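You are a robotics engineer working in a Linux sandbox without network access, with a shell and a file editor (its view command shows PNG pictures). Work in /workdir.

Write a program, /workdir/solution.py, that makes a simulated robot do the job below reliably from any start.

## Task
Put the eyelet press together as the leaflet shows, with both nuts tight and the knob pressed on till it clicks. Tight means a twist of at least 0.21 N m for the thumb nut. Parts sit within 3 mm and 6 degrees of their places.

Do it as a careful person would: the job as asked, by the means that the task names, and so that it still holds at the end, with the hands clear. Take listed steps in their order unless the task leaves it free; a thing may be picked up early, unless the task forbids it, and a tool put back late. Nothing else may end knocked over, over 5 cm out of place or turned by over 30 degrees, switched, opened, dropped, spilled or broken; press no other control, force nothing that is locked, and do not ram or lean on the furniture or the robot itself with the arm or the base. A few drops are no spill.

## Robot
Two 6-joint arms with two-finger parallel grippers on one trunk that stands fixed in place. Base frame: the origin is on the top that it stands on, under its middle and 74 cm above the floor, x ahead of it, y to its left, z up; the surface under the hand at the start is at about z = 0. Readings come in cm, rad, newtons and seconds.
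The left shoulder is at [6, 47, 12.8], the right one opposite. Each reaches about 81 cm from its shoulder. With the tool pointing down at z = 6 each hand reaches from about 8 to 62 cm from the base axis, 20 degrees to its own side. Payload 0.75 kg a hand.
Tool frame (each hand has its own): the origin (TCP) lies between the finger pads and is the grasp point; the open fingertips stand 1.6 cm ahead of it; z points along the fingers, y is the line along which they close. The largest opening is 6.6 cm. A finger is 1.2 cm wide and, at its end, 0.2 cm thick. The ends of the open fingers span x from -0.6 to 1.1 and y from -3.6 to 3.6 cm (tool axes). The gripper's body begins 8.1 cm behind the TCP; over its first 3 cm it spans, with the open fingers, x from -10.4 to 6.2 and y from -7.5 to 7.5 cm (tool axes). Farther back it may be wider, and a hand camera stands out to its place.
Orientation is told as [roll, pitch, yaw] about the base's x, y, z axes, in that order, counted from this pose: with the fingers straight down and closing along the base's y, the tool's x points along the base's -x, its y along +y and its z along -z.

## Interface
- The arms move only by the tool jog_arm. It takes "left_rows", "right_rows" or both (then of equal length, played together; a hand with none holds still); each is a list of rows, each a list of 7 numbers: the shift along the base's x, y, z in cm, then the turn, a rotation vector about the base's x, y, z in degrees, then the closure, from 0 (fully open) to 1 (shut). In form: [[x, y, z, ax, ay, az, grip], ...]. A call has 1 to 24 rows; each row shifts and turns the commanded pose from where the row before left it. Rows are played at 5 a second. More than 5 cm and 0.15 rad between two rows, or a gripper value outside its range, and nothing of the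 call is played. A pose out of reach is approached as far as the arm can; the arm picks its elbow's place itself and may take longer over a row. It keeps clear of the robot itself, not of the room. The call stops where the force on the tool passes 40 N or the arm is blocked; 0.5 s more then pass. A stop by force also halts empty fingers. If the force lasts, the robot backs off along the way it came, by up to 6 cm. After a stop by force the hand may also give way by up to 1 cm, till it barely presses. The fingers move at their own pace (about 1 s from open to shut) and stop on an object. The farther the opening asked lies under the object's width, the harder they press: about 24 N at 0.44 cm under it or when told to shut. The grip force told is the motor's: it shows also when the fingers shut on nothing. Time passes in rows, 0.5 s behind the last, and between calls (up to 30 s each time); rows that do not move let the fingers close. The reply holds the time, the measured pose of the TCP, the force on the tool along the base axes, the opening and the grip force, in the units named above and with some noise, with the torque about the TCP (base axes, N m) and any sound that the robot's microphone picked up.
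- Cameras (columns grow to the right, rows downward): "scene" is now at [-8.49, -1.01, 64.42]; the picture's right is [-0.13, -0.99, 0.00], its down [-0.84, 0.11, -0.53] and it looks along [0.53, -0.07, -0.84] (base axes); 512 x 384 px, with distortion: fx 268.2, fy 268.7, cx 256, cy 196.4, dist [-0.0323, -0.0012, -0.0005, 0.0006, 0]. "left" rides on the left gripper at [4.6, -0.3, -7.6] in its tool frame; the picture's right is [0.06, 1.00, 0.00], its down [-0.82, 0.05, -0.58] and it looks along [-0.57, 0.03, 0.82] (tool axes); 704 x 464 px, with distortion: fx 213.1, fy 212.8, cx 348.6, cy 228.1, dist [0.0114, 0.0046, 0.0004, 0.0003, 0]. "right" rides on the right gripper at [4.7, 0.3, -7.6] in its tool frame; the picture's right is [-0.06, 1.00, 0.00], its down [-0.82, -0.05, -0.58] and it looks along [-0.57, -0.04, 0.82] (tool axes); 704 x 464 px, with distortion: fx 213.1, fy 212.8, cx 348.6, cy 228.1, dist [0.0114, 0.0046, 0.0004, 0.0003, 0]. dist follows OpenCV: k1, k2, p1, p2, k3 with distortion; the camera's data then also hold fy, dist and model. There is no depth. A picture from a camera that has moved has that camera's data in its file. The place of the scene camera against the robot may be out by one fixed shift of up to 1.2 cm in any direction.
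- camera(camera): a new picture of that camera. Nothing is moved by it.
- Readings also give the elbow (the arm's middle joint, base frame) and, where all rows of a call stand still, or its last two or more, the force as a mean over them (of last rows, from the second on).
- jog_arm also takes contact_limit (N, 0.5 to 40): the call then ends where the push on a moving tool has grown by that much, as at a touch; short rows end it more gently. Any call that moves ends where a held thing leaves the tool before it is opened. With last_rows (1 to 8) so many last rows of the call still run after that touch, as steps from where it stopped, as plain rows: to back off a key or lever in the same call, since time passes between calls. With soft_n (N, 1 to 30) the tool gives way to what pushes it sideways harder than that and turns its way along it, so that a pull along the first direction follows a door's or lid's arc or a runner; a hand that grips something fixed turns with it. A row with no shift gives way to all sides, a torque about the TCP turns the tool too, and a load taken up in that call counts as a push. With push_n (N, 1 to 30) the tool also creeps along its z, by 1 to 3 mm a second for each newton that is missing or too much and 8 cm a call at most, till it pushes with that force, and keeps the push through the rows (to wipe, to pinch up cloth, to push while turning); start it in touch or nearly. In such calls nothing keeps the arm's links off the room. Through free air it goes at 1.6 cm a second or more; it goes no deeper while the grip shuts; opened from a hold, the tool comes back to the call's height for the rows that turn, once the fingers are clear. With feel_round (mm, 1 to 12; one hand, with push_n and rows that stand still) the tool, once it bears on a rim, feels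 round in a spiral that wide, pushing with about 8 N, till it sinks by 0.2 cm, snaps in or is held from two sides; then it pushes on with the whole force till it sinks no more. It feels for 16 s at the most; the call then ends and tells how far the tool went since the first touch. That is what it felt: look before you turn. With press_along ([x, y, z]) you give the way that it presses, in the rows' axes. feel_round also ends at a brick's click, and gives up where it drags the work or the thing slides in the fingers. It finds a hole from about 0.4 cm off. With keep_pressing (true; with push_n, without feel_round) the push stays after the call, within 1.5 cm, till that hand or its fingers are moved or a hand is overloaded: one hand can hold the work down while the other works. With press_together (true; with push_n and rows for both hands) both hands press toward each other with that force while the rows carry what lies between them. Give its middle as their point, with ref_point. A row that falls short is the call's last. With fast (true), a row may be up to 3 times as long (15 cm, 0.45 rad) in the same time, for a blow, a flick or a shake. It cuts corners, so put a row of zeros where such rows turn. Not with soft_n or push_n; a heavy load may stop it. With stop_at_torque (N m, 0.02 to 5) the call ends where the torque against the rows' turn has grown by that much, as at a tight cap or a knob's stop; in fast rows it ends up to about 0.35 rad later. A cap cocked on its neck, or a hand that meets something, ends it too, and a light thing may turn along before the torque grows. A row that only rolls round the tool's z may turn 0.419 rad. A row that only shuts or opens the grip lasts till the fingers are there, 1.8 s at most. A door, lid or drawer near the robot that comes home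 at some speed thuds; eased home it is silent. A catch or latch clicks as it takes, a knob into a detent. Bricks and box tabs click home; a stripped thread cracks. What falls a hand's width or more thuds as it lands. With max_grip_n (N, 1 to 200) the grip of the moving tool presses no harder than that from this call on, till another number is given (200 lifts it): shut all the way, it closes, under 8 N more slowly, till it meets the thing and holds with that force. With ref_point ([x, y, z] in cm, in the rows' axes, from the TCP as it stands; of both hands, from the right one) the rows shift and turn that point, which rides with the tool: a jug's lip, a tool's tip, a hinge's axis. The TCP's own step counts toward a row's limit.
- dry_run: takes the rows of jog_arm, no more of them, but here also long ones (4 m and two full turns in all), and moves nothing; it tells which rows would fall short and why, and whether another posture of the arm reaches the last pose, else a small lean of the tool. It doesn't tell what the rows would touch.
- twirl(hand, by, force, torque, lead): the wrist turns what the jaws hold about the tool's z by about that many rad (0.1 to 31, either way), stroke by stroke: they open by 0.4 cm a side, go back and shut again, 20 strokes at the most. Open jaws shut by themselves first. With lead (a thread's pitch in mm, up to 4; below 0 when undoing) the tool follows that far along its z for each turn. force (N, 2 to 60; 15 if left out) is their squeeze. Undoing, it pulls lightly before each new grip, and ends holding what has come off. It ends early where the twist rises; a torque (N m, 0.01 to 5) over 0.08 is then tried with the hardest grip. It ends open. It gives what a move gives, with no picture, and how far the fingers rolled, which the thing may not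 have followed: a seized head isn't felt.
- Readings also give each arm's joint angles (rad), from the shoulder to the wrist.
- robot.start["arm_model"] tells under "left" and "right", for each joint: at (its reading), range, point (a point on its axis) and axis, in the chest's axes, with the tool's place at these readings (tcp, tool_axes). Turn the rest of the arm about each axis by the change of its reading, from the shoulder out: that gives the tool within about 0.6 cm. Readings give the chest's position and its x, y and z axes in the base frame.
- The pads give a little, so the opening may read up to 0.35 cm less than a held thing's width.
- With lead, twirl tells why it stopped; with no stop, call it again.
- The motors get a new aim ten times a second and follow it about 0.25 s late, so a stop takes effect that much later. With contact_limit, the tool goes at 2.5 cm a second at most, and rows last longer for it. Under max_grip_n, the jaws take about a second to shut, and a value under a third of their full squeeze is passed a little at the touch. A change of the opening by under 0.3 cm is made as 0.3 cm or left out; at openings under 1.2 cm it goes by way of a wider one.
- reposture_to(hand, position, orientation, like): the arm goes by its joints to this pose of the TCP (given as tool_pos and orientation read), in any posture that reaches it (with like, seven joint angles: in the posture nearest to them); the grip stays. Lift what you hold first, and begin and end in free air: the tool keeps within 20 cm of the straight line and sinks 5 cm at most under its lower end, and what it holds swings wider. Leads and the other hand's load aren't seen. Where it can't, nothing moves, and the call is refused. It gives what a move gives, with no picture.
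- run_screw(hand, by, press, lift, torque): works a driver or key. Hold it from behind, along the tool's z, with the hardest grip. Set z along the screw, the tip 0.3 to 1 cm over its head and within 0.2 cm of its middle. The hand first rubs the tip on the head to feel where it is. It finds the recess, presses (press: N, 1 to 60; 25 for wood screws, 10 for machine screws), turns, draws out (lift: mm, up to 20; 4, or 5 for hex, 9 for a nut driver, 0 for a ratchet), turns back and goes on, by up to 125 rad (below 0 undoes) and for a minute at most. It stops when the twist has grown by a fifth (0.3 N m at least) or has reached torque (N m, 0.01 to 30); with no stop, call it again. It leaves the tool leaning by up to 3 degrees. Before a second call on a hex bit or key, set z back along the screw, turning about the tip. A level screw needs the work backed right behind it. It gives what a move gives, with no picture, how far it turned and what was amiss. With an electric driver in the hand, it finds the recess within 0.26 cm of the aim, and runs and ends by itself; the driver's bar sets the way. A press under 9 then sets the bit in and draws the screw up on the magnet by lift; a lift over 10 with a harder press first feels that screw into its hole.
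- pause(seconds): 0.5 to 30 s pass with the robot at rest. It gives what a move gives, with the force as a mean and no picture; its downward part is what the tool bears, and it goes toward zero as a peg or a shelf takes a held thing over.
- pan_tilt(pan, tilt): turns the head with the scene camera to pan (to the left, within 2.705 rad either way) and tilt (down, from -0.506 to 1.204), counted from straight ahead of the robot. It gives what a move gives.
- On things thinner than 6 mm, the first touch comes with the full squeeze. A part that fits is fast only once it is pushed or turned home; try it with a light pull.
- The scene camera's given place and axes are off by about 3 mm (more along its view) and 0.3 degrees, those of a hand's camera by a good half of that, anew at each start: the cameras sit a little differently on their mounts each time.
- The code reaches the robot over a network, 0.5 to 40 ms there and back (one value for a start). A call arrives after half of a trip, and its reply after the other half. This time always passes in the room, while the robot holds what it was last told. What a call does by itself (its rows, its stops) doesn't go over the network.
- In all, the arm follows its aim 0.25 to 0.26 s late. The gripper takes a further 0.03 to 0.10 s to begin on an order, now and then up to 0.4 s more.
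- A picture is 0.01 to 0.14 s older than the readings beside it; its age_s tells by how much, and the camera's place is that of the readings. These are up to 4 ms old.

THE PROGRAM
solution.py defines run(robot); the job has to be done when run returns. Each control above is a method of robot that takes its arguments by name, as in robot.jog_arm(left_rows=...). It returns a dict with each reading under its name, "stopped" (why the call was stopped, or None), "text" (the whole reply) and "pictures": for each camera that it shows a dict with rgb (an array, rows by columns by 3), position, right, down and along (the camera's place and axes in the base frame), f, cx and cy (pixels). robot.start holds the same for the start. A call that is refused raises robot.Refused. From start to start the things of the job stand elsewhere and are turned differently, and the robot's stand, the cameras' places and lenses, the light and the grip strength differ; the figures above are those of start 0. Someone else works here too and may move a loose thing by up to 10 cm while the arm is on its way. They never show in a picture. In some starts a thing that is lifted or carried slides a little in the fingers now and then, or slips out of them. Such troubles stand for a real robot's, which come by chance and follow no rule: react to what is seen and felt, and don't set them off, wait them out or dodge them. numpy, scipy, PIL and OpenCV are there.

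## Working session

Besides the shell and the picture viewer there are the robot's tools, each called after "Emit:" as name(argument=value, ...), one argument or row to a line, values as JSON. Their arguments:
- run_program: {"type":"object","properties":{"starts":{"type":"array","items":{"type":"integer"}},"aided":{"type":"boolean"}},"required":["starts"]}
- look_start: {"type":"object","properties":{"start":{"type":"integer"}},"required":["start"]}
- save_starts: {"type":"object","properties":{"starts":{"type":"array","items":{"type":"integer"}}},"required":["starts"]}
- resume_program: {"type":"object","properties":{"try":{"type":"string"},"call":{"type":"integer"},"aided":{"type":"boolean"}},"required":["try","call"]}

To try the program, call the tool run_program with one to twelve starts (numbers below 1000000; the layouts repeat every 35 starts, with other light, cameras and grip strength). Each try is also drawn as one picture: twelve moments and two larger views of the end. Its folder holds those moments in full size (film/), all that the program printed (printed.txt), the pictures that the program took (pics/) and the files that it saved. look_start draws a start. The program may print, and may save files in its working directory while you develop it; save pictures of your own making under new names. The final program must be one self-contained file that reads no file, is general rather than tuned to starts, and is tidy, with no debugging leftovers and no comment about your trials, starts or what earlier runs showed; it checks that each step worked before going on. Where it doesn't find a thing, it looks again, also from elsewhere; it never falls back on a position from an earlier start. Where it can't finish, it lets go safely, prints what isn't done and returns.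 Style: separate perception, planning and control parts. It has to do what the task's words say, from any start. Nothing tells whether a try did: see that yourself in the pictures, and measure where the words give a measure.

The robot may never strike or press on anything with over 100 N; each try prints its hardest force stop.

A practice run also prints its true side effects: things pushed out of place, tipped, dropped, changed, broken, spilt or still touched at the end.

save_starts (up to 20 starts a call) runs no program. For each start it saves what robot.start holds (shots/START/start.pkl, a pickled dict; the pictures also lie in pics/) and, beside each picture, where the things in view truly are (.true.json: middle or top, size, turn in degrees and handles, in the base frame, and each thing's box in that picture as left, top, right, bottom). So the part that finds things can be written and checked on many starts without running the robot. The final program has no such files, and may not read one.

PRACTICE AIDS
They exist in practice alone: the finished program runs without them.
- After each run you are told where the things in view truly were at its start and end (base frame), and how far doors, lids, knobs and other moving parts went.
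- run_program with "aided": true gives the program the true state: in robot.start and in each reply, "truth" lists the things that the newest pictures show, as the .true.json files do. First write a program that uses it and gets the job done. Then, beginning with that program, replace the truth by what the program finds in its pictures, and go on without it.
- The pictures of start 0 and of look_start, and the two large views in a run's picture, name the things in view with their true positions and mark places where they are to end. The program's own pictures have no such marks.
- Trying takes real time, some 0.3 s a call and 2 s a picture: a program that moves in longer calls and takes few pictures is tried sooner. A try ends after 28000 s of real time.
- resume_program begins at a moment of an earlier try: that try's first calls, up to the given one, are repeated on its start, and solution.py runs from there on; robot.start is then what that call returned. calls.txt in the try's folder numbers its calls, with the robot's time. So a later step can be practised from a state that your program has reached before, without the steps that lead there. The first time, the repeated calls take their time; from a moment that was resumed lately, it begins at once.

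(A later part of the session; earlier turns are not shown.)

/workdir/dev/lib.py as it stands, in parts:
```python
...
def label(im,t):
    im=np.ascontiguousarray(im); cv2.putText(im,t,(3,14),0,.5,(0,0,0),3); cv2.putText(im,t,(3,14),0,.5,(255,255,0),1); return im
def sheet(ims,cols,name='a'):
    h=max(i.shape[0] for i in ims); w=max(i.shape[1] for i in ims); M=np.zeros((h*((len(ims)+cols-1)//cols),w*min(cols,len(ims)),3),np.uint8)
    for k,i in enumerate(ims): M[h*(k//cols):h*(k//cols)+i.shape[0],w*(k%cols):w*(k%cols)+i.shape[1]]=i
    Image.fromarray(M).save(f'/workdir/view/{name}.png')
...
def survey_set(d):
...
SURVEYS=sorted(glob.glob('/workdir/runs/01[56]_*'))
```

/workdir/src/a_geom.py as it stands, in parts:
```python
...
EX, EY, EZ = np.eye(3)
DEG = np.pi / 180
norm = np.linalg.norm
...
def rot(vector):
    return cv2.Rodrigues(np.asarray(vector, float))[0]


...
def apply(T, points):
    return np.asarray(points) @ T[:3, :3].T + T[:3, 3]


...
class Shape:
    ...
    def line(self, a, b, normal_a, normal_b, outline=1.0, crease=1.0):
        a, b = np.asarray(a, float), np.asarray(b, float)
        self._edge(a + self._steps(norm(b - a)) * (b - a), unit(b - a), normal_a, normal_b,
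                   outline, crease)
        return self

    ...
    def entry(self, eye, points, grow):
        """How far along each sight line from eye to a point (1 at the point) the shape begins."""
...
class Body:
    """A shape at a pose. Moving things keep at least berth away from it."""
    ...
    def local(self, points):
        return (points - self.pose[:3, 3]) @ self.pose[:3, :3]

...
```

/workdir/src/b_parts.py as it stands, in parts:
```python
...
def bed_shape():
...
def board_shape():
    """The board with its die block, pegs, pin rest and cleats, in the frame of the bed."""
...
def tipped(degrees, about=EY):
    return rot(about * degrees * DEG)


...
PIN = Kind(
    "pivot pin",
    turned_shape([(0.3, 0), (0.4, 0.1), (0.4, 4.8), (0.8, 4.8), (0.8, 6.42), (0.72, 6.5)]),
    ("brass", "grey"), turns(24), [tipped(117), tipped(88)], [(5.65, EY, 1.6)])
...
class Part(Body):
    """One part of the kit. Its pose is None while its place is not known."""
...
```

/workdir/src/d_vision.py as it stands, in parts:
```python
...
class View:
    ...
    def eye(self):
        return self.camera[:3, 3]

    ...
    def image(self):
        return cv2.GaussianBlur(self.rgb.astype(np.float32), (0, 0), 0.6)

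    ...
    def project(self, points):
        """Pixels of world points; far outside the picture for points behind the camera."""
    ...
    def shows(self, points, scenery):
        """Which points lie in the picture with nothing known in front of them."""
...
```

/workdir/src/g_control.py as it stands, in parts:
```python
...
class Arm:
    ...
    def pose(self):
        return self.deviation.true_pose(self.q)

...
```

View /workdir/view/a.png

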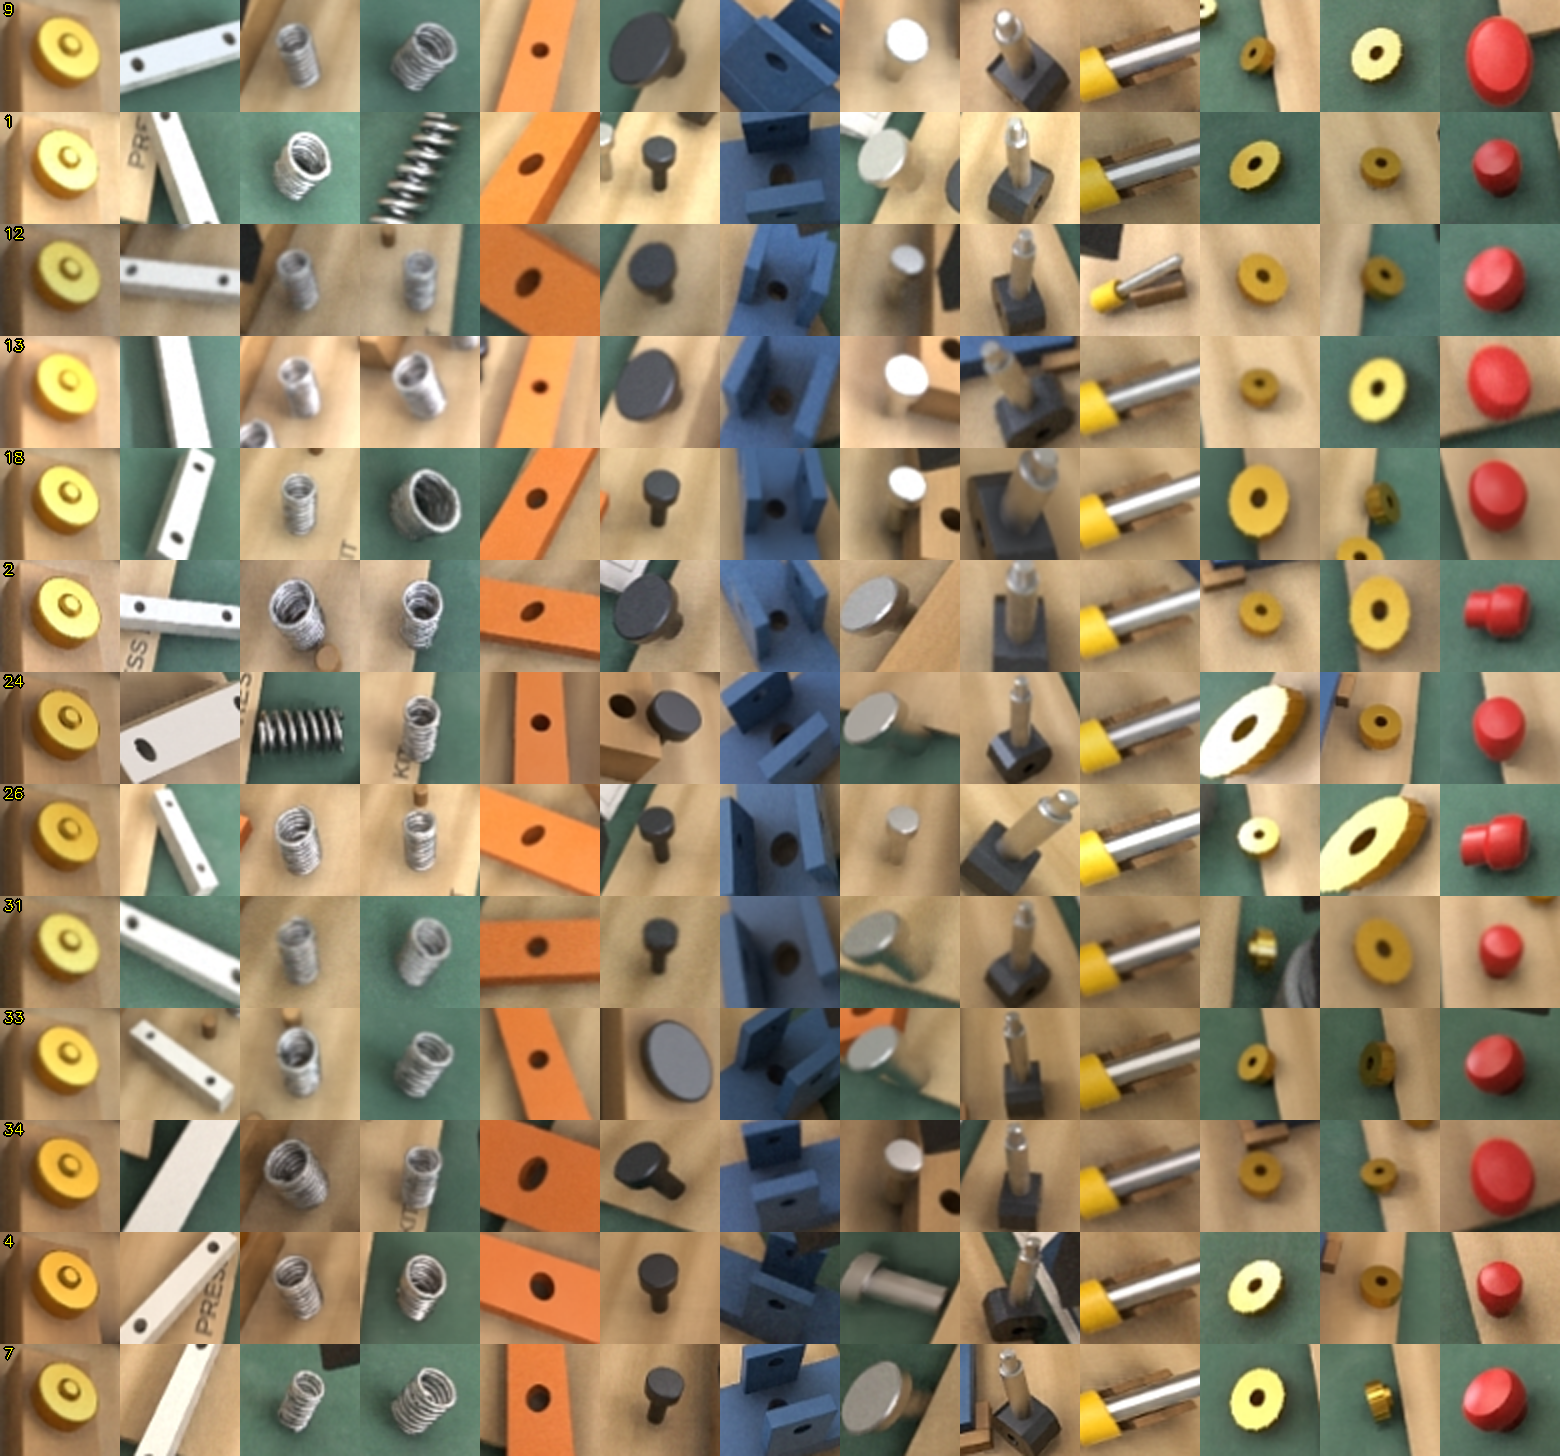

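```bash
cd /workdir && cat > dev/t14.py <<'E'
exec(open('/workdir/dev/lib.py').read())
import collections
D=collections.defaultdict(list)
for d in SURVEYS:
    s,B,sc,views,truth=survey_set(d); fx=[Body(bed_shape(),B),Body(board_shape(),B)]; parts=[]
    for k,c,t,y in truth:
        if t<3 or k is PIN:
            R=rot(EZ*(y+90)*DEG)@(tipped(-117) if k is PIN else np.eye(3)); parts.append(Part(k,pose(c-R@k.shape.middle,R)))
    g=apply(B,np.array([(x,y,0.02) for x in np.arange(-11,21,1.5) for y in np.arange(-37,37,1.5)]))
    m=apply(B,np.array([(x,y,-.88) for x in np.arange(-25,-13,1.5) for y in np.arange(-35,35,1.5)]))
    for v in views:
        def col(P):
            P=P[v.shows(P,fx+parts)]; u=np.rint(v.project(P)).astype(int); return v.image[u[:,1],u[:,0]]
        w=col(g); ref=np.median(w,0); D['ref'].append(ref[None]+0); f=lambda c:np.log((c/ref*[190,155,110]+8))
        D['wood'].append(f(w)); D['mat'].append(f(col(m)))
        D['block'].append(f(col(apply(B,np.array([(x,y,z) for y in np.arange(14,30) for x,z in ((1.1,1),(1.1,3),(4.9,1),(4.9,3),(1.7,4.05))]+[(-11.6,y,-.45) for y in range(-30,30)])))))
        for p in parts:
            if norm(v.eye-p.middle)>42: continue
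            P=p.middle+np.random.uniform(-1,1,(300,3))*p.shape.radius; t=p.shape.entry(p.local(v.eye),p.local(P),-.25); k=t<9
            if k.any():
                P=P[k]; t=p.shape.entry(p.local(v.eye),p.local(P),.01); D[p.kind.name].append(f(col(v.eye+(P-v.eye)*t[:,None])))
r=np.vstack(D.pop('ref')); print(r.mean(0),r.min(0),r.max(0))
ims=[]
for k,c in D.items():
    c=np.vstack(c); u=c[:,0]-c[:,1]; w=c[:,2]-c[:,1]; im=np.full((360,360,3),255,np.uint8)
    for t in np.arange(-2,2.1,.5): cv2.line(im,(int(140+t*130),0),(int(140+t*130),360),(200,200,200) if t else (0,0,0)); cv2.line(im,(0,int(120-t*130)),(360,int(120-t*130)),(200,200,200) if t else (0,0,0))
    im[(120-w*130).astype(int).clip(0,359),(140+u*130).astype(int).clip(0,359)]=(np.exp(c)*.7).clip(0,255); ims.append(label(im,k))
    print(k.ljust(14),np.percentile(u,[1,10,50,90,99]),np.percentile(w,[1,10,50,90,99]),np.percentile(np.exp(c[:,1]),[1,10,50,90,99]).round())
sheet(ims,5)
E
python3 dev/t14.py
```

```text
[199.46 167.61 124.84] [159.68 130.41  92.39] [254.15 228.89 174.47]
wood           [0.09 0.16 0.19 0.21 0.27] [-0.4  -0.36 -0.32 -0.27 -0.13] [ 85. 134. 163. 181. 198.]
mat            [-0.28 -0.27 -0.24 -0.21 -0.04] [-0.21 -0.2  -0.18 -0.15 -0.13] [ 85. 111. 124. 134. 149.]
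block          [-0.07 -0.    0.26  0.31  0.35] [-0.6  -0.48 -0.38 -0.24 -0.21] [ 65.  83. 116. 144. 162.]
bottom die     [0.05 0.16 0.31 0.5  0.55] [-1.79 -1.5  -1.03 -0.67 -0.43] [ 62.  72. 109. 197. 234.]
edge guide     [0.   0.02 0.04 0.1  0.2 ] [-0.31 -0.2  -0.09 -0.04 -0.02] [ 74. 106. 217. 255. 265.]
return spring  [-0.06  0.01  0.07  0.12  0.18] [-0.23 -0.16 -0.09 -0.04 -0.01] [ 61.  91. 124. 168. 201.]
ram bar        [0.31 0.45 0.56 0.66 0.78] [-0.99 -0.82 -0.68 -0.52 -0.36] [ 39.  76. 129. 141. 152.]
plunger        [-0.07  0.04  0.07  0.23  0.26] [-0.4  -0.36 -0.11 -0.06 -0.02] [ 57.  88. 151. 227. 265.]
top die        [-0.03  0.01  0.04  0.21  0.3 ] [-0.42 -0.3  -0.04  0.    0.03] [ 36.  45.  68.  91. 130.]
cam lever      [-0.01  0.02  0.14  0.21  0.24] [-0.37 -0.32 -0.2  -0.01  0.03] [ 27.  44.  67. 119. 150.]
thumb nut      [-0.01  0.04  0.27  0.38  0.5 ] [-1.6  -1.23 -0.94 -0.4  -0.07] [ 39.  78. 140. 235. 262.]
press head     [-0.44 -0.35 -0.27 -0.18 -0.03] [0.08 0.19 0.26 0.3  0.36] [ 30.  55.  92. 108. 125.]
pivot pin      [0.01 0.04 0.15 0.27 0.31] [-1.64 -1.39 -0.58 -0.05 -0.02] [ 86. 112. 176. 222. 251.]
lever knob     [0.48 0.73 1.07 1.26 1.4 ] [-0.42 -0.3  -0.12 -0.04  0.  ] [ 24.  35.  63. 112. 153.]/workdir/src/a_geom.py:44: RuntimeWarning: invalid value encountered in matmul
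  return np.asarray(points) @ T[:3, :3].T + T[:3, 3]
```

View /workdir/view/a.png

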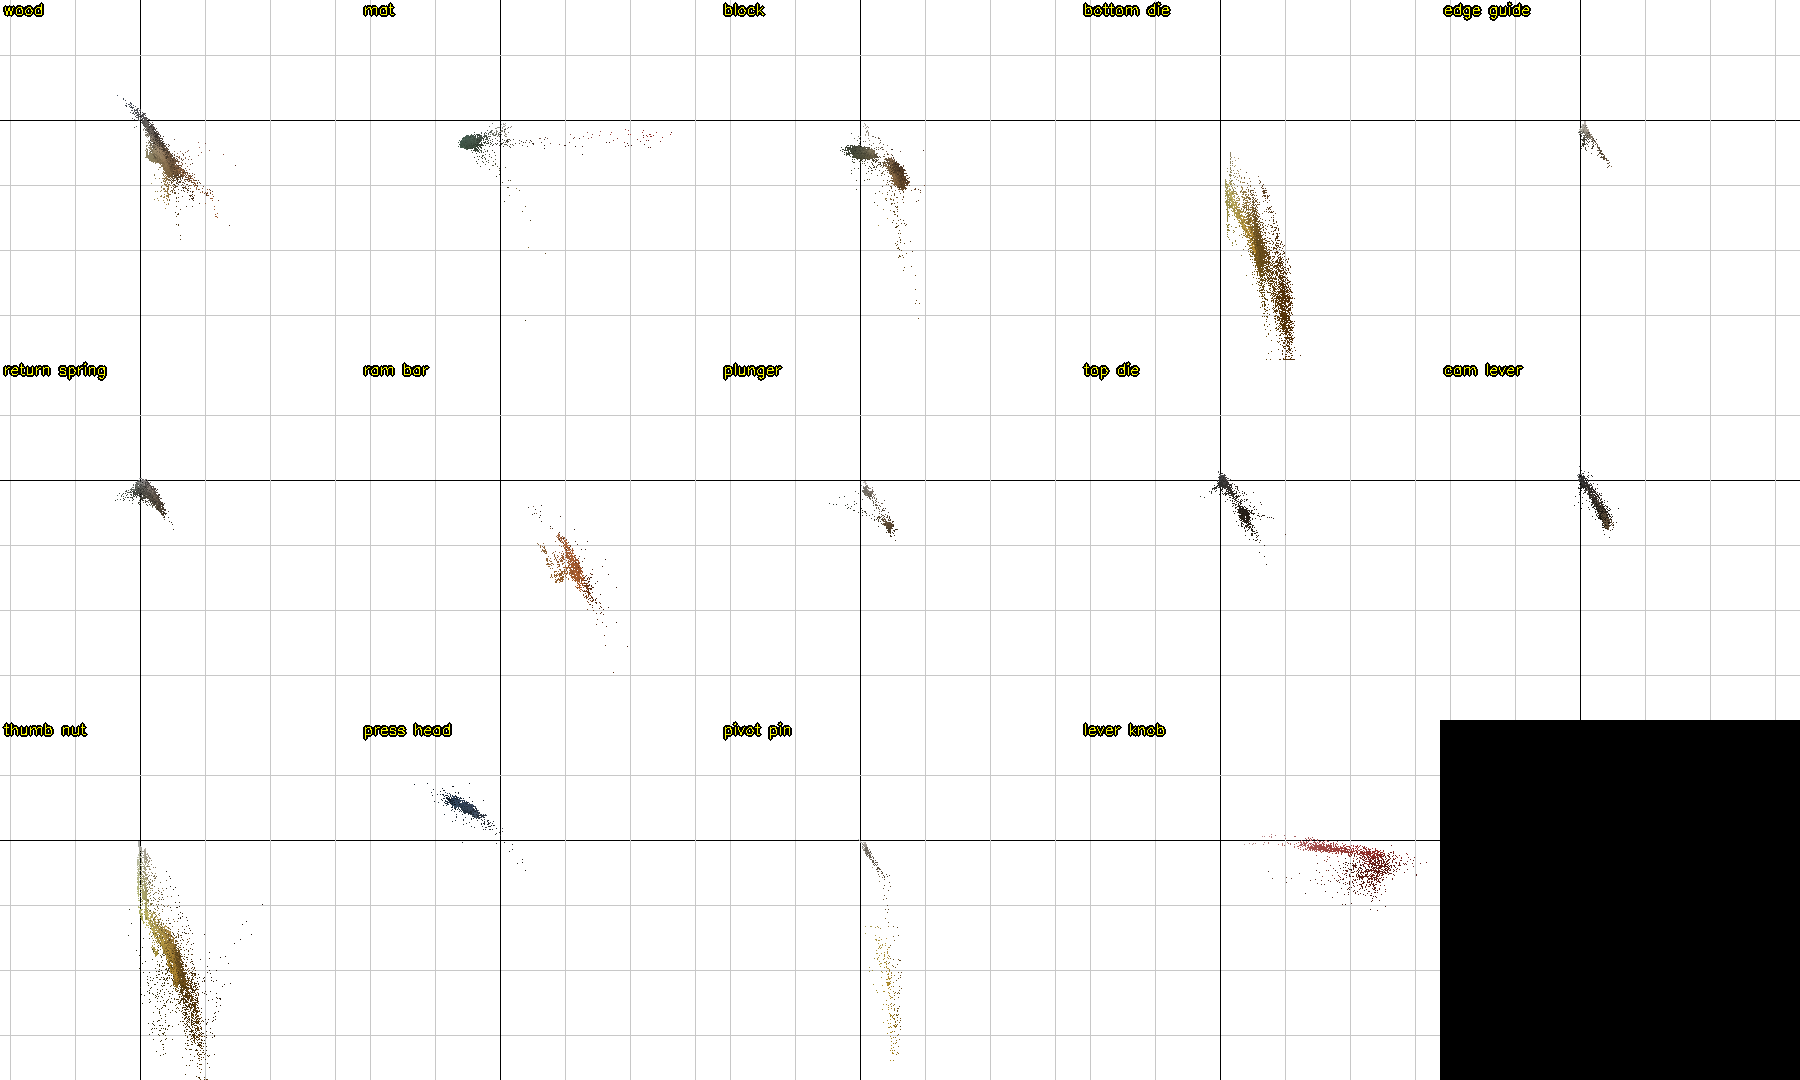

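```bash
cd /workdir && wc -l src/*.py dev/*.py && cat src/a_geom.py src/b_parts.py
```

```text
  257 src/a_geom.py
  163 src/b_parts.py
   94 src/c_robot.py
  272 src/d_vision.py
  128 src/f_plan.py
   98 src/g_control.py
   34 dev/calib.py
   66 dev/fit0.py
   38 dev/lib.py
   14 dev/mont.py
  214 dev/old_geom.py
   28 dev/shapes0.py
   17 dev/survey.py
    8 dev/survey2.py
   14 dev/t1.py
   65 dev/t10.py
   13 dev/t11.py
   21 dev/t12.py
    7 dev/t13.py
   29 dev/t14.py
   16 dev/t2.py
   18 dev/t3.py
   15 dev/t4.py
    5 dev/t5.py
   10 dev/t6.py
    9 dev/t7.py
    6 dev/t8.py
   27 dev/t9.py
   31 dev/wrap.py
   23 dev/x1.py
   17 dev/x2.py
   12 dev/x3.py
   21 dev/x4.py
   20 dev/x5.py
   25 dev/x6.py
   26 dev/x7.py
   53 dev/x_lib.py
 1914 total
import itertools
import math
from dataclasses import dataclass, field
from functools import cached_property, lru_cache

import cv2
import numpy as np

# ======================================================================================
# Geometry. Lengths are in cm, angles in rad, poses are 4 x 4 matrices.
# ======================================================================================

EX, EY, EZ = np.eye(3)
DEG = np.pi / 180
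norm = np.linalg.norm


def unit(v):
    v = np.asarray(v, float)
    return v / np.maximum(norm(v, axis=-1, keepdims=True), 1e-12)


def rot(vector):
    return cv2.Rodrigues(np.asarray(vector, float))[0]


def rotvec(matrix):
    return cv2.Rodrigues(np.ascontiguousarray(matrix[:3, :3]))[0].ravel()


def pose(position=(0, 0, 0), rotation=None):
    T = np.eye(4)
    T[:3, 3] = position
    if rotation is not None:
        T[:3, :3] = rotation
    return T


def inv(T):
    return pose(-T[:3, :3].T @ T[:3, 3], T[:3, :3].T)


def apply(T, points):
    return np.asarray(points) @ T[:3, :3].T + T[:3, 3]


def shifted(T, shift):
    return pose(T[:3, 3] + shift, T[:3, :3])


def nudged(T, step):
    """T shifted by step[:3] and turned about its own origin by step[3:], in world axes."""
    return pose(T[:3, 3] + step[:3], rot(step[3:]) @ T[:3, :3])


def gap(A, B):
    """The step that nudges pose A to pose B."""
    return np.r_[B[:3, 3] - A[:3, 3], rotvec(B[:3, :3] @ A[:3, :3].T)]


def swing(a, b):
    """The shortest rotation that takes direction a to direction b."""
    a, b = unit(a), unit(b)
    axis = np.cross(a, b)
    if norm(axis) < 1e-9:
        axis = np.cross(a, EX if abs(a[0]) < 0.9 else EY)
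    return rot(unit(axis) * angle_between(a, b))


def angle_between(a, b):
    return float(np.arccos(np.clip(unit(a) @ unit(b), -1, 1)))


def yaw_of(T):
    return float(np.arctan2(T[1, 0], T[0, 0]))


class Shape:
    """A rigid thing made of convex blocks and cylinders, with the edges that a camera sees."""

    FACES = 12

    def __init__(self, spacing=0.08):
        self.spacing = spacing
        self.blocks = np.zeros((0, self.FACES, 4))   # face normals and offsets
        self.cylinders = np.zeros((0, 5))            # middle, half length, radius
        self.edges = np.zeros((0, 14))               # point, tangent, two normals, two weights
        self.flanks = np.zeros((0, 7))               # x, y, z, radius, normal (out, up), weight
        self.corners = np.zeros((0, 3))

    def _edge(self, points, tangent, normal_a, normal_b, outline, crease):
        n = len(points)
        columns = [np.broadcast_to(c, (n, 3)) for c in (points, tangent, normal_a, normal_b)]
        rows = np.hstack(columns + [np.broadcast_to([outline, crease], (n, 2))])
        self.edges = np.vstack([self.edges, rows])

    def _steps(self, length):
        n = max(1, int(round(length / self.spacing)))
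        return (np.arange(n)[:, None] + 0.5) / n

    def line(self, a, b, normal_a, normal_b, outline=1.0, crease=1.0):
        a, b = np.asarray(a, float), np.asarray(b, float)
        self._edge(a + self._steps(norm(b - a)) * (b - a), unit(b - a), normal_a, normal_b,
                   outline, crease)
        return self

    def ring(self, centre, normal, radius, weight=1.0):
        """The rim of a hole in a flat face."""
        phi = 2 * np.pi * self._steps(2 * np.pi * radius)
        u, v, _ = swing(EZ, normal).T
        out = np.cos(phi) * u + np.sin(phi) * v
        self._edge(centre + radius * out, np.cross(normal, out), normal, normal, weight, weight)
        return self

    def loft(self, bottom, top, weight=1.0, crease=0.5):
        """A convex block between two polygons that have equally many corners."""
        bottom, top = np.asarray(bottom, float), np.asarray(top, float)
        n, middle = len(bottom), (bottom + top).mean(0) / 2
        faces = [np.array([bottom[i - 1], bottom[i], top[i], top[i - 1]]) for i in range(n)]
        planes = []
        for face in faces + [bottom, top]:
            normal = unit(np.cross(face, np.roll(face, -1, 0)).sum(0))
            normal *= np.sign(normal @ (face.mean(0) - middle))
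            planes.append(np.r_[normal, (face @ normal).max()])
        planes = np.array(planes)
        self.blocks = np.vstack([self.blocks, planes[None, np.arange(self.FACES) % (n + 2)]])
        self.corners = np.vstack([self.corners, bottom, top])
        for i in range(n):
            for a, b, other in ((bottom[i - 1], bottom[i], n), (top[i - 1], top[i], n + 1),
                                (bottom[i], top[i], (i + 1) % n)):
                self.line(a, b, planes[i, :3], planes[other, :3], weight, weight * crease)
        return self

    def box(self, x, y, z, **weights):
        plan = [(x[0], y[0]), (x[1], y[0]), (x[1], y[1]), (x[0], y[1])]
        return self.loft([(*p, z[0]) for p in plan], [(*p, z[1]) for p in plan], **weights)

    def lathe(self, profile, at=(0, 0), weight=1.0, crease=0.5):
        """A turned solid about an upright axis; profile lists (radius, z) from the bottom up."""
        profile = np.array([(0, profile[0][1]), *profile, (0, profile[-1][1])], float)
        runs = np.diff(profile, axis=0)
        normals = unit(runs[:, ::-1] * [1, -1])
        for start, run, normal in zip(profile, runs, normals):
            if run[1] > 0:
                radius, z = start + run / 2
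                row = [*at, z, run[1] / 2, radius - abs(run[0]) / 2]
                self.cylinders = np.vstack([self.cylinders, row])
                rows = [[*at, z, r, *normal, weight] for r, z in start + self._steps(norm(run)) * run]
                self.flanks = np.vstack([self.flanks, rows])
        for (radius, z), below, above in zip(profile[1:], normals, normals[1:]):
            phi = 2 * np.pi * self._steps(2 * np.pi * radius)
            out = np.cos(phi) * EX + np.sin(phi) * EY
            circle = np.r_[at, z] + radius * out
            sharp = below @ above < 0.3
            self._edge(circle, np.cross(EZ, out), below[0] * out + below[1] * EZ,
                       above[0] * out + above[1] * EZ, weight, weight * crease * sharp)
            self.corners = np.vstack([self.corners, circle[::max(1, len(circle) // 16)]])
        return self

    def contour(self, eye):
        """Points, tangents, outward normals and weights of the edges that face the eye."""
        e = self.edges
        sight = unit(eye - e[:, :3])
        a, b = (sight * e[:, 6:9]).sum(1), (sight * e[:, 9:12]).sum(1)
        outline = (a > 0) != (b > 0)
        weight = np.where(outline, e[:, 12], e[:, 13] * (np.minimum(a, b) > 0.12))
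        outward = (e[:, 6:9] + e[:, 9:12]) * outline[:, None]
        found = [np.c_[e[:, :6], outward, weight]]
        f = self.flanks
        to_eye = eye - f[:, :3]
        cosine = (f[:, 3] - f[:, 5] / f[:, 4] * to_eye[:, 2]) / (norm(to_eye[:, :2], axis=1) + 1e-9)
        f, to_eye, cosine = (v[np.abs(cosine) < 1] for v in (f, to_eye, cosine))
        for side in (-1, 1):
            phi = (np.arctan2(to_eye[:, 1], to_eye[:, 0]) + side * np.arccos(cosine))[:, None]
            out = np.cos(phi) * EX + np.sin(phi) * EY
            found.append(np.c_[f[:, :3] + f[:, 3:4] * out, f[:, 4:5] * EZ - f[:, 5:6] * out,
                               f[:, 4:5] * out + f[:, 5:6] * EZ, f[:, 6]])
        found = np.vstack([rows[rows[:, 9] > 0] for rows in found])
        return found[:, :3], found[:, 3:6], found[:, 6:9], found[:, 9]

    def entry(self, eye, points, grow):
        """How far along each sight line from eye to a point (1 at the point) the shape begins."""
        ray = points - eye
        planes, c = self.blocks, self.cylinders
        speed = planes[..., :3] @ ray.T + 1e-12
        t = (planes[..., 3] + grow - planes[..., :3] @ eye)[..., None] / speed
        near, far = np.where(speed < 0, t, 0).max(1), np.where(speed > 0, t, np.inf).min(1)

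        start, climb = eye - c[:, :3], ray[:, 2] + 1e-12
        t0, t1 = ((side * (c[:, 3:4] + grow) - start[:, 2:]) / climb for side in (-1, 1))
        a, b = (ray[:, :2] ** 2).sum(1) + 1e-12, start[:, :2] @ ray[:, :2].T
        outside = (start[:, :2] ** 2).sum(1) - (c[:, 4] + grow) ** 2
        root = np.sqrt(np.maximum(b ** 2 - a * outside[:, None], 0))
        near = np.vstack([near, np.maximum(np.minimum(t0, t1), (-b - root) / a)]).clip(0)
        far = np.vstack([far, np.minimum(np.maximum(t0, t1), (root - b) / a)])
        return np.where(near < far, near, np.inf).min(0)

    def distance(self, points):
        """A lower bound of each point's distance from the shape; below zero inside it."""
        planes, c = self.blocks, self.cylinders
        from_blocks = (planes[..., :3] @ points.T - planes[..., 3:]).max(1)
        across = np.hypot(points[:, 0] - c[:, :1], points[:, 1] - c[:, 1:2]) - c[:, 4:]
        along = np.abs(points[:, 2] - c[:, 2:3]) - c[:, 3:4]
        from_cylinders = np.where((across > 0) & (along > 0), np.hypot(across, along),
                                  np.maximum(across, along))
        return np.vstack([from_blocks, from_cylinders]).min(0)

    @cached_property
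    def middle(self):
        return (self.corners.min(0) + self.corners.max(0)) / 2

    @cached_property
    def radius(self):
        return norm(self.corners - self.middle, axis=1).max()

    @cached_property
    def skeleton(self):
        """The corners, and points along the edges and flanks, for collision checks."""
        f = self.flanks
        sides = [f[:, :3] + f[:, 3:4] * out for out in (EX, EY, -EX, -EY)]
        points = np.vstack([self.edges[:, :3], *sides])
        kept = np.unique(np.round(points / 0.8), axis=0, return_index=True)[1]
        return np.vstack([self.corners, points[kept]])


class Body:
    """A shape at a pose. Moving things keep at least berth away from it."""

    def __init__(self, shape, at, berth=0.15):
        self.shape, self.pose, self.berth = shape, at, berth

    @property
    def middle(self):
        return apply(self.pose, self.shape.middle)

    @property
    def corners(self):
        return apply(self.pose, self.shape.corners)

    @property
    def skeleton(self):
        return apply(self.pose, self.shape.skeleton)

    def local(self, points):
        return (points - self.pose[:3, 3]) @ self.pose[:3, :3]

    def distance(self, points):
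        return self.shape.distance(self.local(points))

    def hides(self, eye, points, grow):
        """Which points the body, grown by a margin, hides from the eye."""
        ray, to_middle = points - eye, self.middle - eye
        nearest = (ray @ to_middle / (ray * ray).sum(1)).clip(0, 1)
        hidden = norm(nearest[:, None] * ray - to_middle, axis=1) < self.shape.radius + grow
        if hidden.any():
            hidden[hidden] = self.shape.entry(self.local(eye), self.local(points[hidden]), grow) < 1
        return hidden


# ======================================================================================
# The kit. Each part goes in along its own -z, with its leading end at z = 0.
# ======================================================================================

BOARD_TOP = 0.9
BOARD_X, BOARD_Y = (-11.5, 21.5), (-38, 38)
POSTS = (6.2, -6.2)
BED_TOP, SHOULDER, STUD_TOP = 2.2, 11.2, 14.8
PIVOT = 4.8


def bed_shape():
    shape = Shape(0.1).box((-5.5, 5.5), (-9.5, 9.5), (0, BED_TOP)).ring(BED_TOP * EZ, EZ, 0.65)
    for y in POSTS:
        shape.lathe([(0.7, BED_TOP), (0.7, SHOULDER - 0.06), (0.64, SHOULDER), (0.4, SHOULDER),
                     (0.4, STUD_TOP - 0.1), (0.3, STUD_TOP)], (0, y))
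        shape.lathe([(0.3, BED_TOP), (0.3, BED_TOP + 1.3)], (3.8, np.sign(y) * 2.8), weight=0.3)
    label = [(x, y, BED_TOP) for x, y in ((-4.9, -4), (-3.5, -4), (-3.5, 4), (-4.9, 4))]
    for i in range(4):
        shape.line(label[i - 1], label[i], EZ, EZ)
    return shape


def board_shape():
    """The board with its die block, pegs, pin rest and cleats, in the frame of the bed."""
    shape = Shape(0.2).box(BOARD_X, BOARD_Y, (-BOARD_TOP, 0), weight=0.5)
    shape.box((1.2, 4.8), (13.5, 30.5), (0, 4.0), weight=0.3)
    for y in (16, 22, 28):
        shape.ring(np.array([3, y, 4.0]), EZ, 0.72, weight=0.5)
    for y in (17, 23):
        shape.lathe([(0.6, 0), (0.6, 2.0)], (-6, y), weight=0)
    shape.box((3.3, 6.8), (-26.9, -25.1), (0, 2.0), weight=0)
    for side in (-1, 1):
        shape.box((-6.6, 6.6), (side * 7.5, side * 10.7), (0, 0.8), weight=0)
    return shape


def leaflet_shape():
    section = [(0, 0), (19.3, 0), (13.6, 26.5)]
    return Shape(0.3).loft(*([(x, y, z) for x, z in section] for y in (-21, 21)), crease=0)


def bar_shape(width, length, height, holes):
    shape = Shape().box((-width / 2, width / 2), (-length / 2, length / 2), (0, height))
    for y, radius in holes:
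        shape.ring(y * EY + height * EZ, EZ, radius).ring(y * EY, -EZ, radius)
    return shape


def head_shape():
    shape = bar_shape(4.2, 16.4, 1.8, [(-6.2, 0.45), (0, 0.65), (6.2, 0.45)])
    for side in (-1, 1):
        shape.box((side * 1.3, side * 2.1), (-1.6, 1.6), (1.8, 6.2))
        shape.ring(side * 2.1 * EX + PIVOT * EZ, side * EX, 0.45)
        shape.ring(side * 1.3 * EX + PIVOT * EZ, -side * EX, 0.45)
    return shape


def lever_shape():
    half = [(1.1, 0), (1.69, 0.48), (2.0, 1.5), (1.69, 2.68), (1.1, 3.1)]
    section = half + [(-y, z) for y, z in reversed(half)]
    shape = Shape().loft(*([(x, y, z) for y, z in section] for x in (-1.24, 1.24)))
    shape.lathe([(0.65, 3.1), (0.65, 7.92), (0.57, 8.0), (0.4, 8.0), (0.4, 9.1), (0.3, 9.2)])
    for side in (-1, 1):
        shape.ring(side * 1.24 * EX + 1.5 * EZ, side * EX, 0.47)
    return shape


def turned_shape(profile, top_hole=0.0, bottom_hole=0.0):
    shape = Shape(0.06).lathe(profile)
    if top_hole:
        shape.ring(profile[-1][1] * EZ, EZ, top_hole)
    if bottom_hole:
        shape.ring(np.zeros(3), -EZ, bottom_hole)
    return shape


def tipped(degrees, about=EY):
    return rot(about * degrees * DEG)


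def turns(count, either_way_up=False):
    """The rotations about its middle that leave a part as it was."""
    spins = [rot(EZ * 2 * np.pi * i / count) for i in range(count)]
    return spins + [spin @ tipped(180) for spin in spins if either_way_up]


@dataclass(eq=False)
class Kind:
    name: str
    shape: Shape
    colours: tuple
    turns: list     # its symmetries
    rests: list     # the ways in which it can lie on a flat surface, upright first
    holds: list     # where the pads may take it: height on its axis, closing direction, width

    @property
    def is_round(self):
        return len(self.turns) > 4

    @cached_property
    def symmetries(self):
        return [pose(self.shape.middle - R @ self.shape.middle, R) for R in self.turns]


UPRIGHT, LYING, INVERTED = tipped(0), tipped(90), tipped(180)

EDGE_GUIDE = Kind(
    "edge guide", bar_shape(1.4, 8.4, 1.8, [(-2.8, 0.35), (2.8, 0.35)]), ("cream",),
    turns(2, True), [UPRIGHT, LYING, tipped(90, EX)], [(0.9, EX, 1.4), (0.9, EZ, 1.8)])
BOTTOM_DIE = Kind(
    "bottom die",
    turned_shape([(0.5, 0), (0.6, 0.1), (0.6, 1.4), (1.4, 1.4), (1.4, 2.9), (1.3, 3.0),
                  (0.5, 3.0), (0.3, 3.4)]),
    ("brass",), turns(24), [UPRIGHT, LYING, tipped(31), tipped(158)], [(2.2, EY, 2.8)])
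SPRING = Kind(
    "return spring", turned_shape([(1.0, 0), (1.12, 0.1), (1.12, 4.5), (1.0, 4.6)], 0.88, 0.88),
    ("grey",), turns(24, True), [UPRIGHT, LYING], [(3.3, EY, 2.3)])
RAM = Kind(
    "ram bar", bar_shape(3.2, 16.4, 1.6, [(-6.2, 0.75), (0, 0.65), (6.2, 0.75)]), ("orange",),
    turns(2, True), [UPRIGHT, LYING, tipped(90, EX)], [(0.8, EX, 3.2), (0.8, EZ, 1.6)])
TOP_DIE = Kind(
    "top die", turned_shape([(0.5, 0), (0.6, 0.1), (0.6, 3.6), (1.2, 3.6), (1.2, 4.5), (1.1, 4.6)]),
    ("grey",), turns(24), [UPRIGHT, tipped(80), INVERTED], [(4.1, EY, 2.4)])
HEAD = Kind(
    "press head", head_shape(), ("blue",), turns(2), [UPRIGHT, LYING, INVERTED, tipped(146, EX)],
    [(4.0, EX, 4.2)])
NUT = Kind(
    "thumb nut", turned_shape([(0.85, 0), (0.85, 0.4), (1.4, 0.4), (1.4, 1.5)], 0.43, 0.43),
    ("brass",), turns(24), [UPRIGHT, tipped(20), tipped(45), LYING, INVERTED], [(0.95, EY, 2.8)])
PLUNGER = Kind(
    "plunger",
    turned_shape([(0.5, 0), (0.6, 0.1), (0.6, 3.85), (1.05, 3.85), (1.05, 4.9), (0.95, 5.0)]),
    ("grey",), turns(24), [UPRIGHT, tipped(83), INVERTED], [(4.4, EY, 2.1)])
LEVER = Kind(
    "cam lever", lever_shape(), ("grey",), turns(2), [UPRIGHT, LYING, tipped(103, EX)],
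    [(5.6, rot(EZ * a * DEG) @ EX, 1.3) for a in range(0, 180, 30)])
PIN = Kind(
    "pivot pin",
    turned_shape([(0.3, 0), (0.4, 0.1), (0.4, 4.8), (0.8, 4.8), (0.8, 6.42), (0.72, 6.5)]),
    ("brass", "grey"), turns(24), [tipped(117), tipped(88)], [(5.65, EY, 1.6)])
KNOB = Kind(
    "lever knob",
    turned_shape([(1.1, 0), (1.1, 1.3), (1.5, 1.8), (1.5, 3.0), (1.15, 3.6)], bottom_hole=0.43),
    ("red",), turns(24), [UPRIGHT, LYING, INVERTED], [(2.4, EY, 3.0)])


class Part(Body):
    """One part of the kit. Its pose is None while its place is not known."""

    def __init__(self, kind, at=None):
        super().__init__(kind.shape, at, berth=0.35)
        self.kind = kind

    def nearest_twin(self, at, target):
        """The pose that looks like at and is turned most nearly like target."""
        twin = max((at @ S for S in self.kind.symmetries),
                   key=lambda T: np.trace(T[:3, :3].T @ target[:3, :3]))
        if self.kind.is_round:
            twin[:3, :3] = swing(target[:3, 2], twin[:3, 2]) @ target[:3, :3]
        return twin
```

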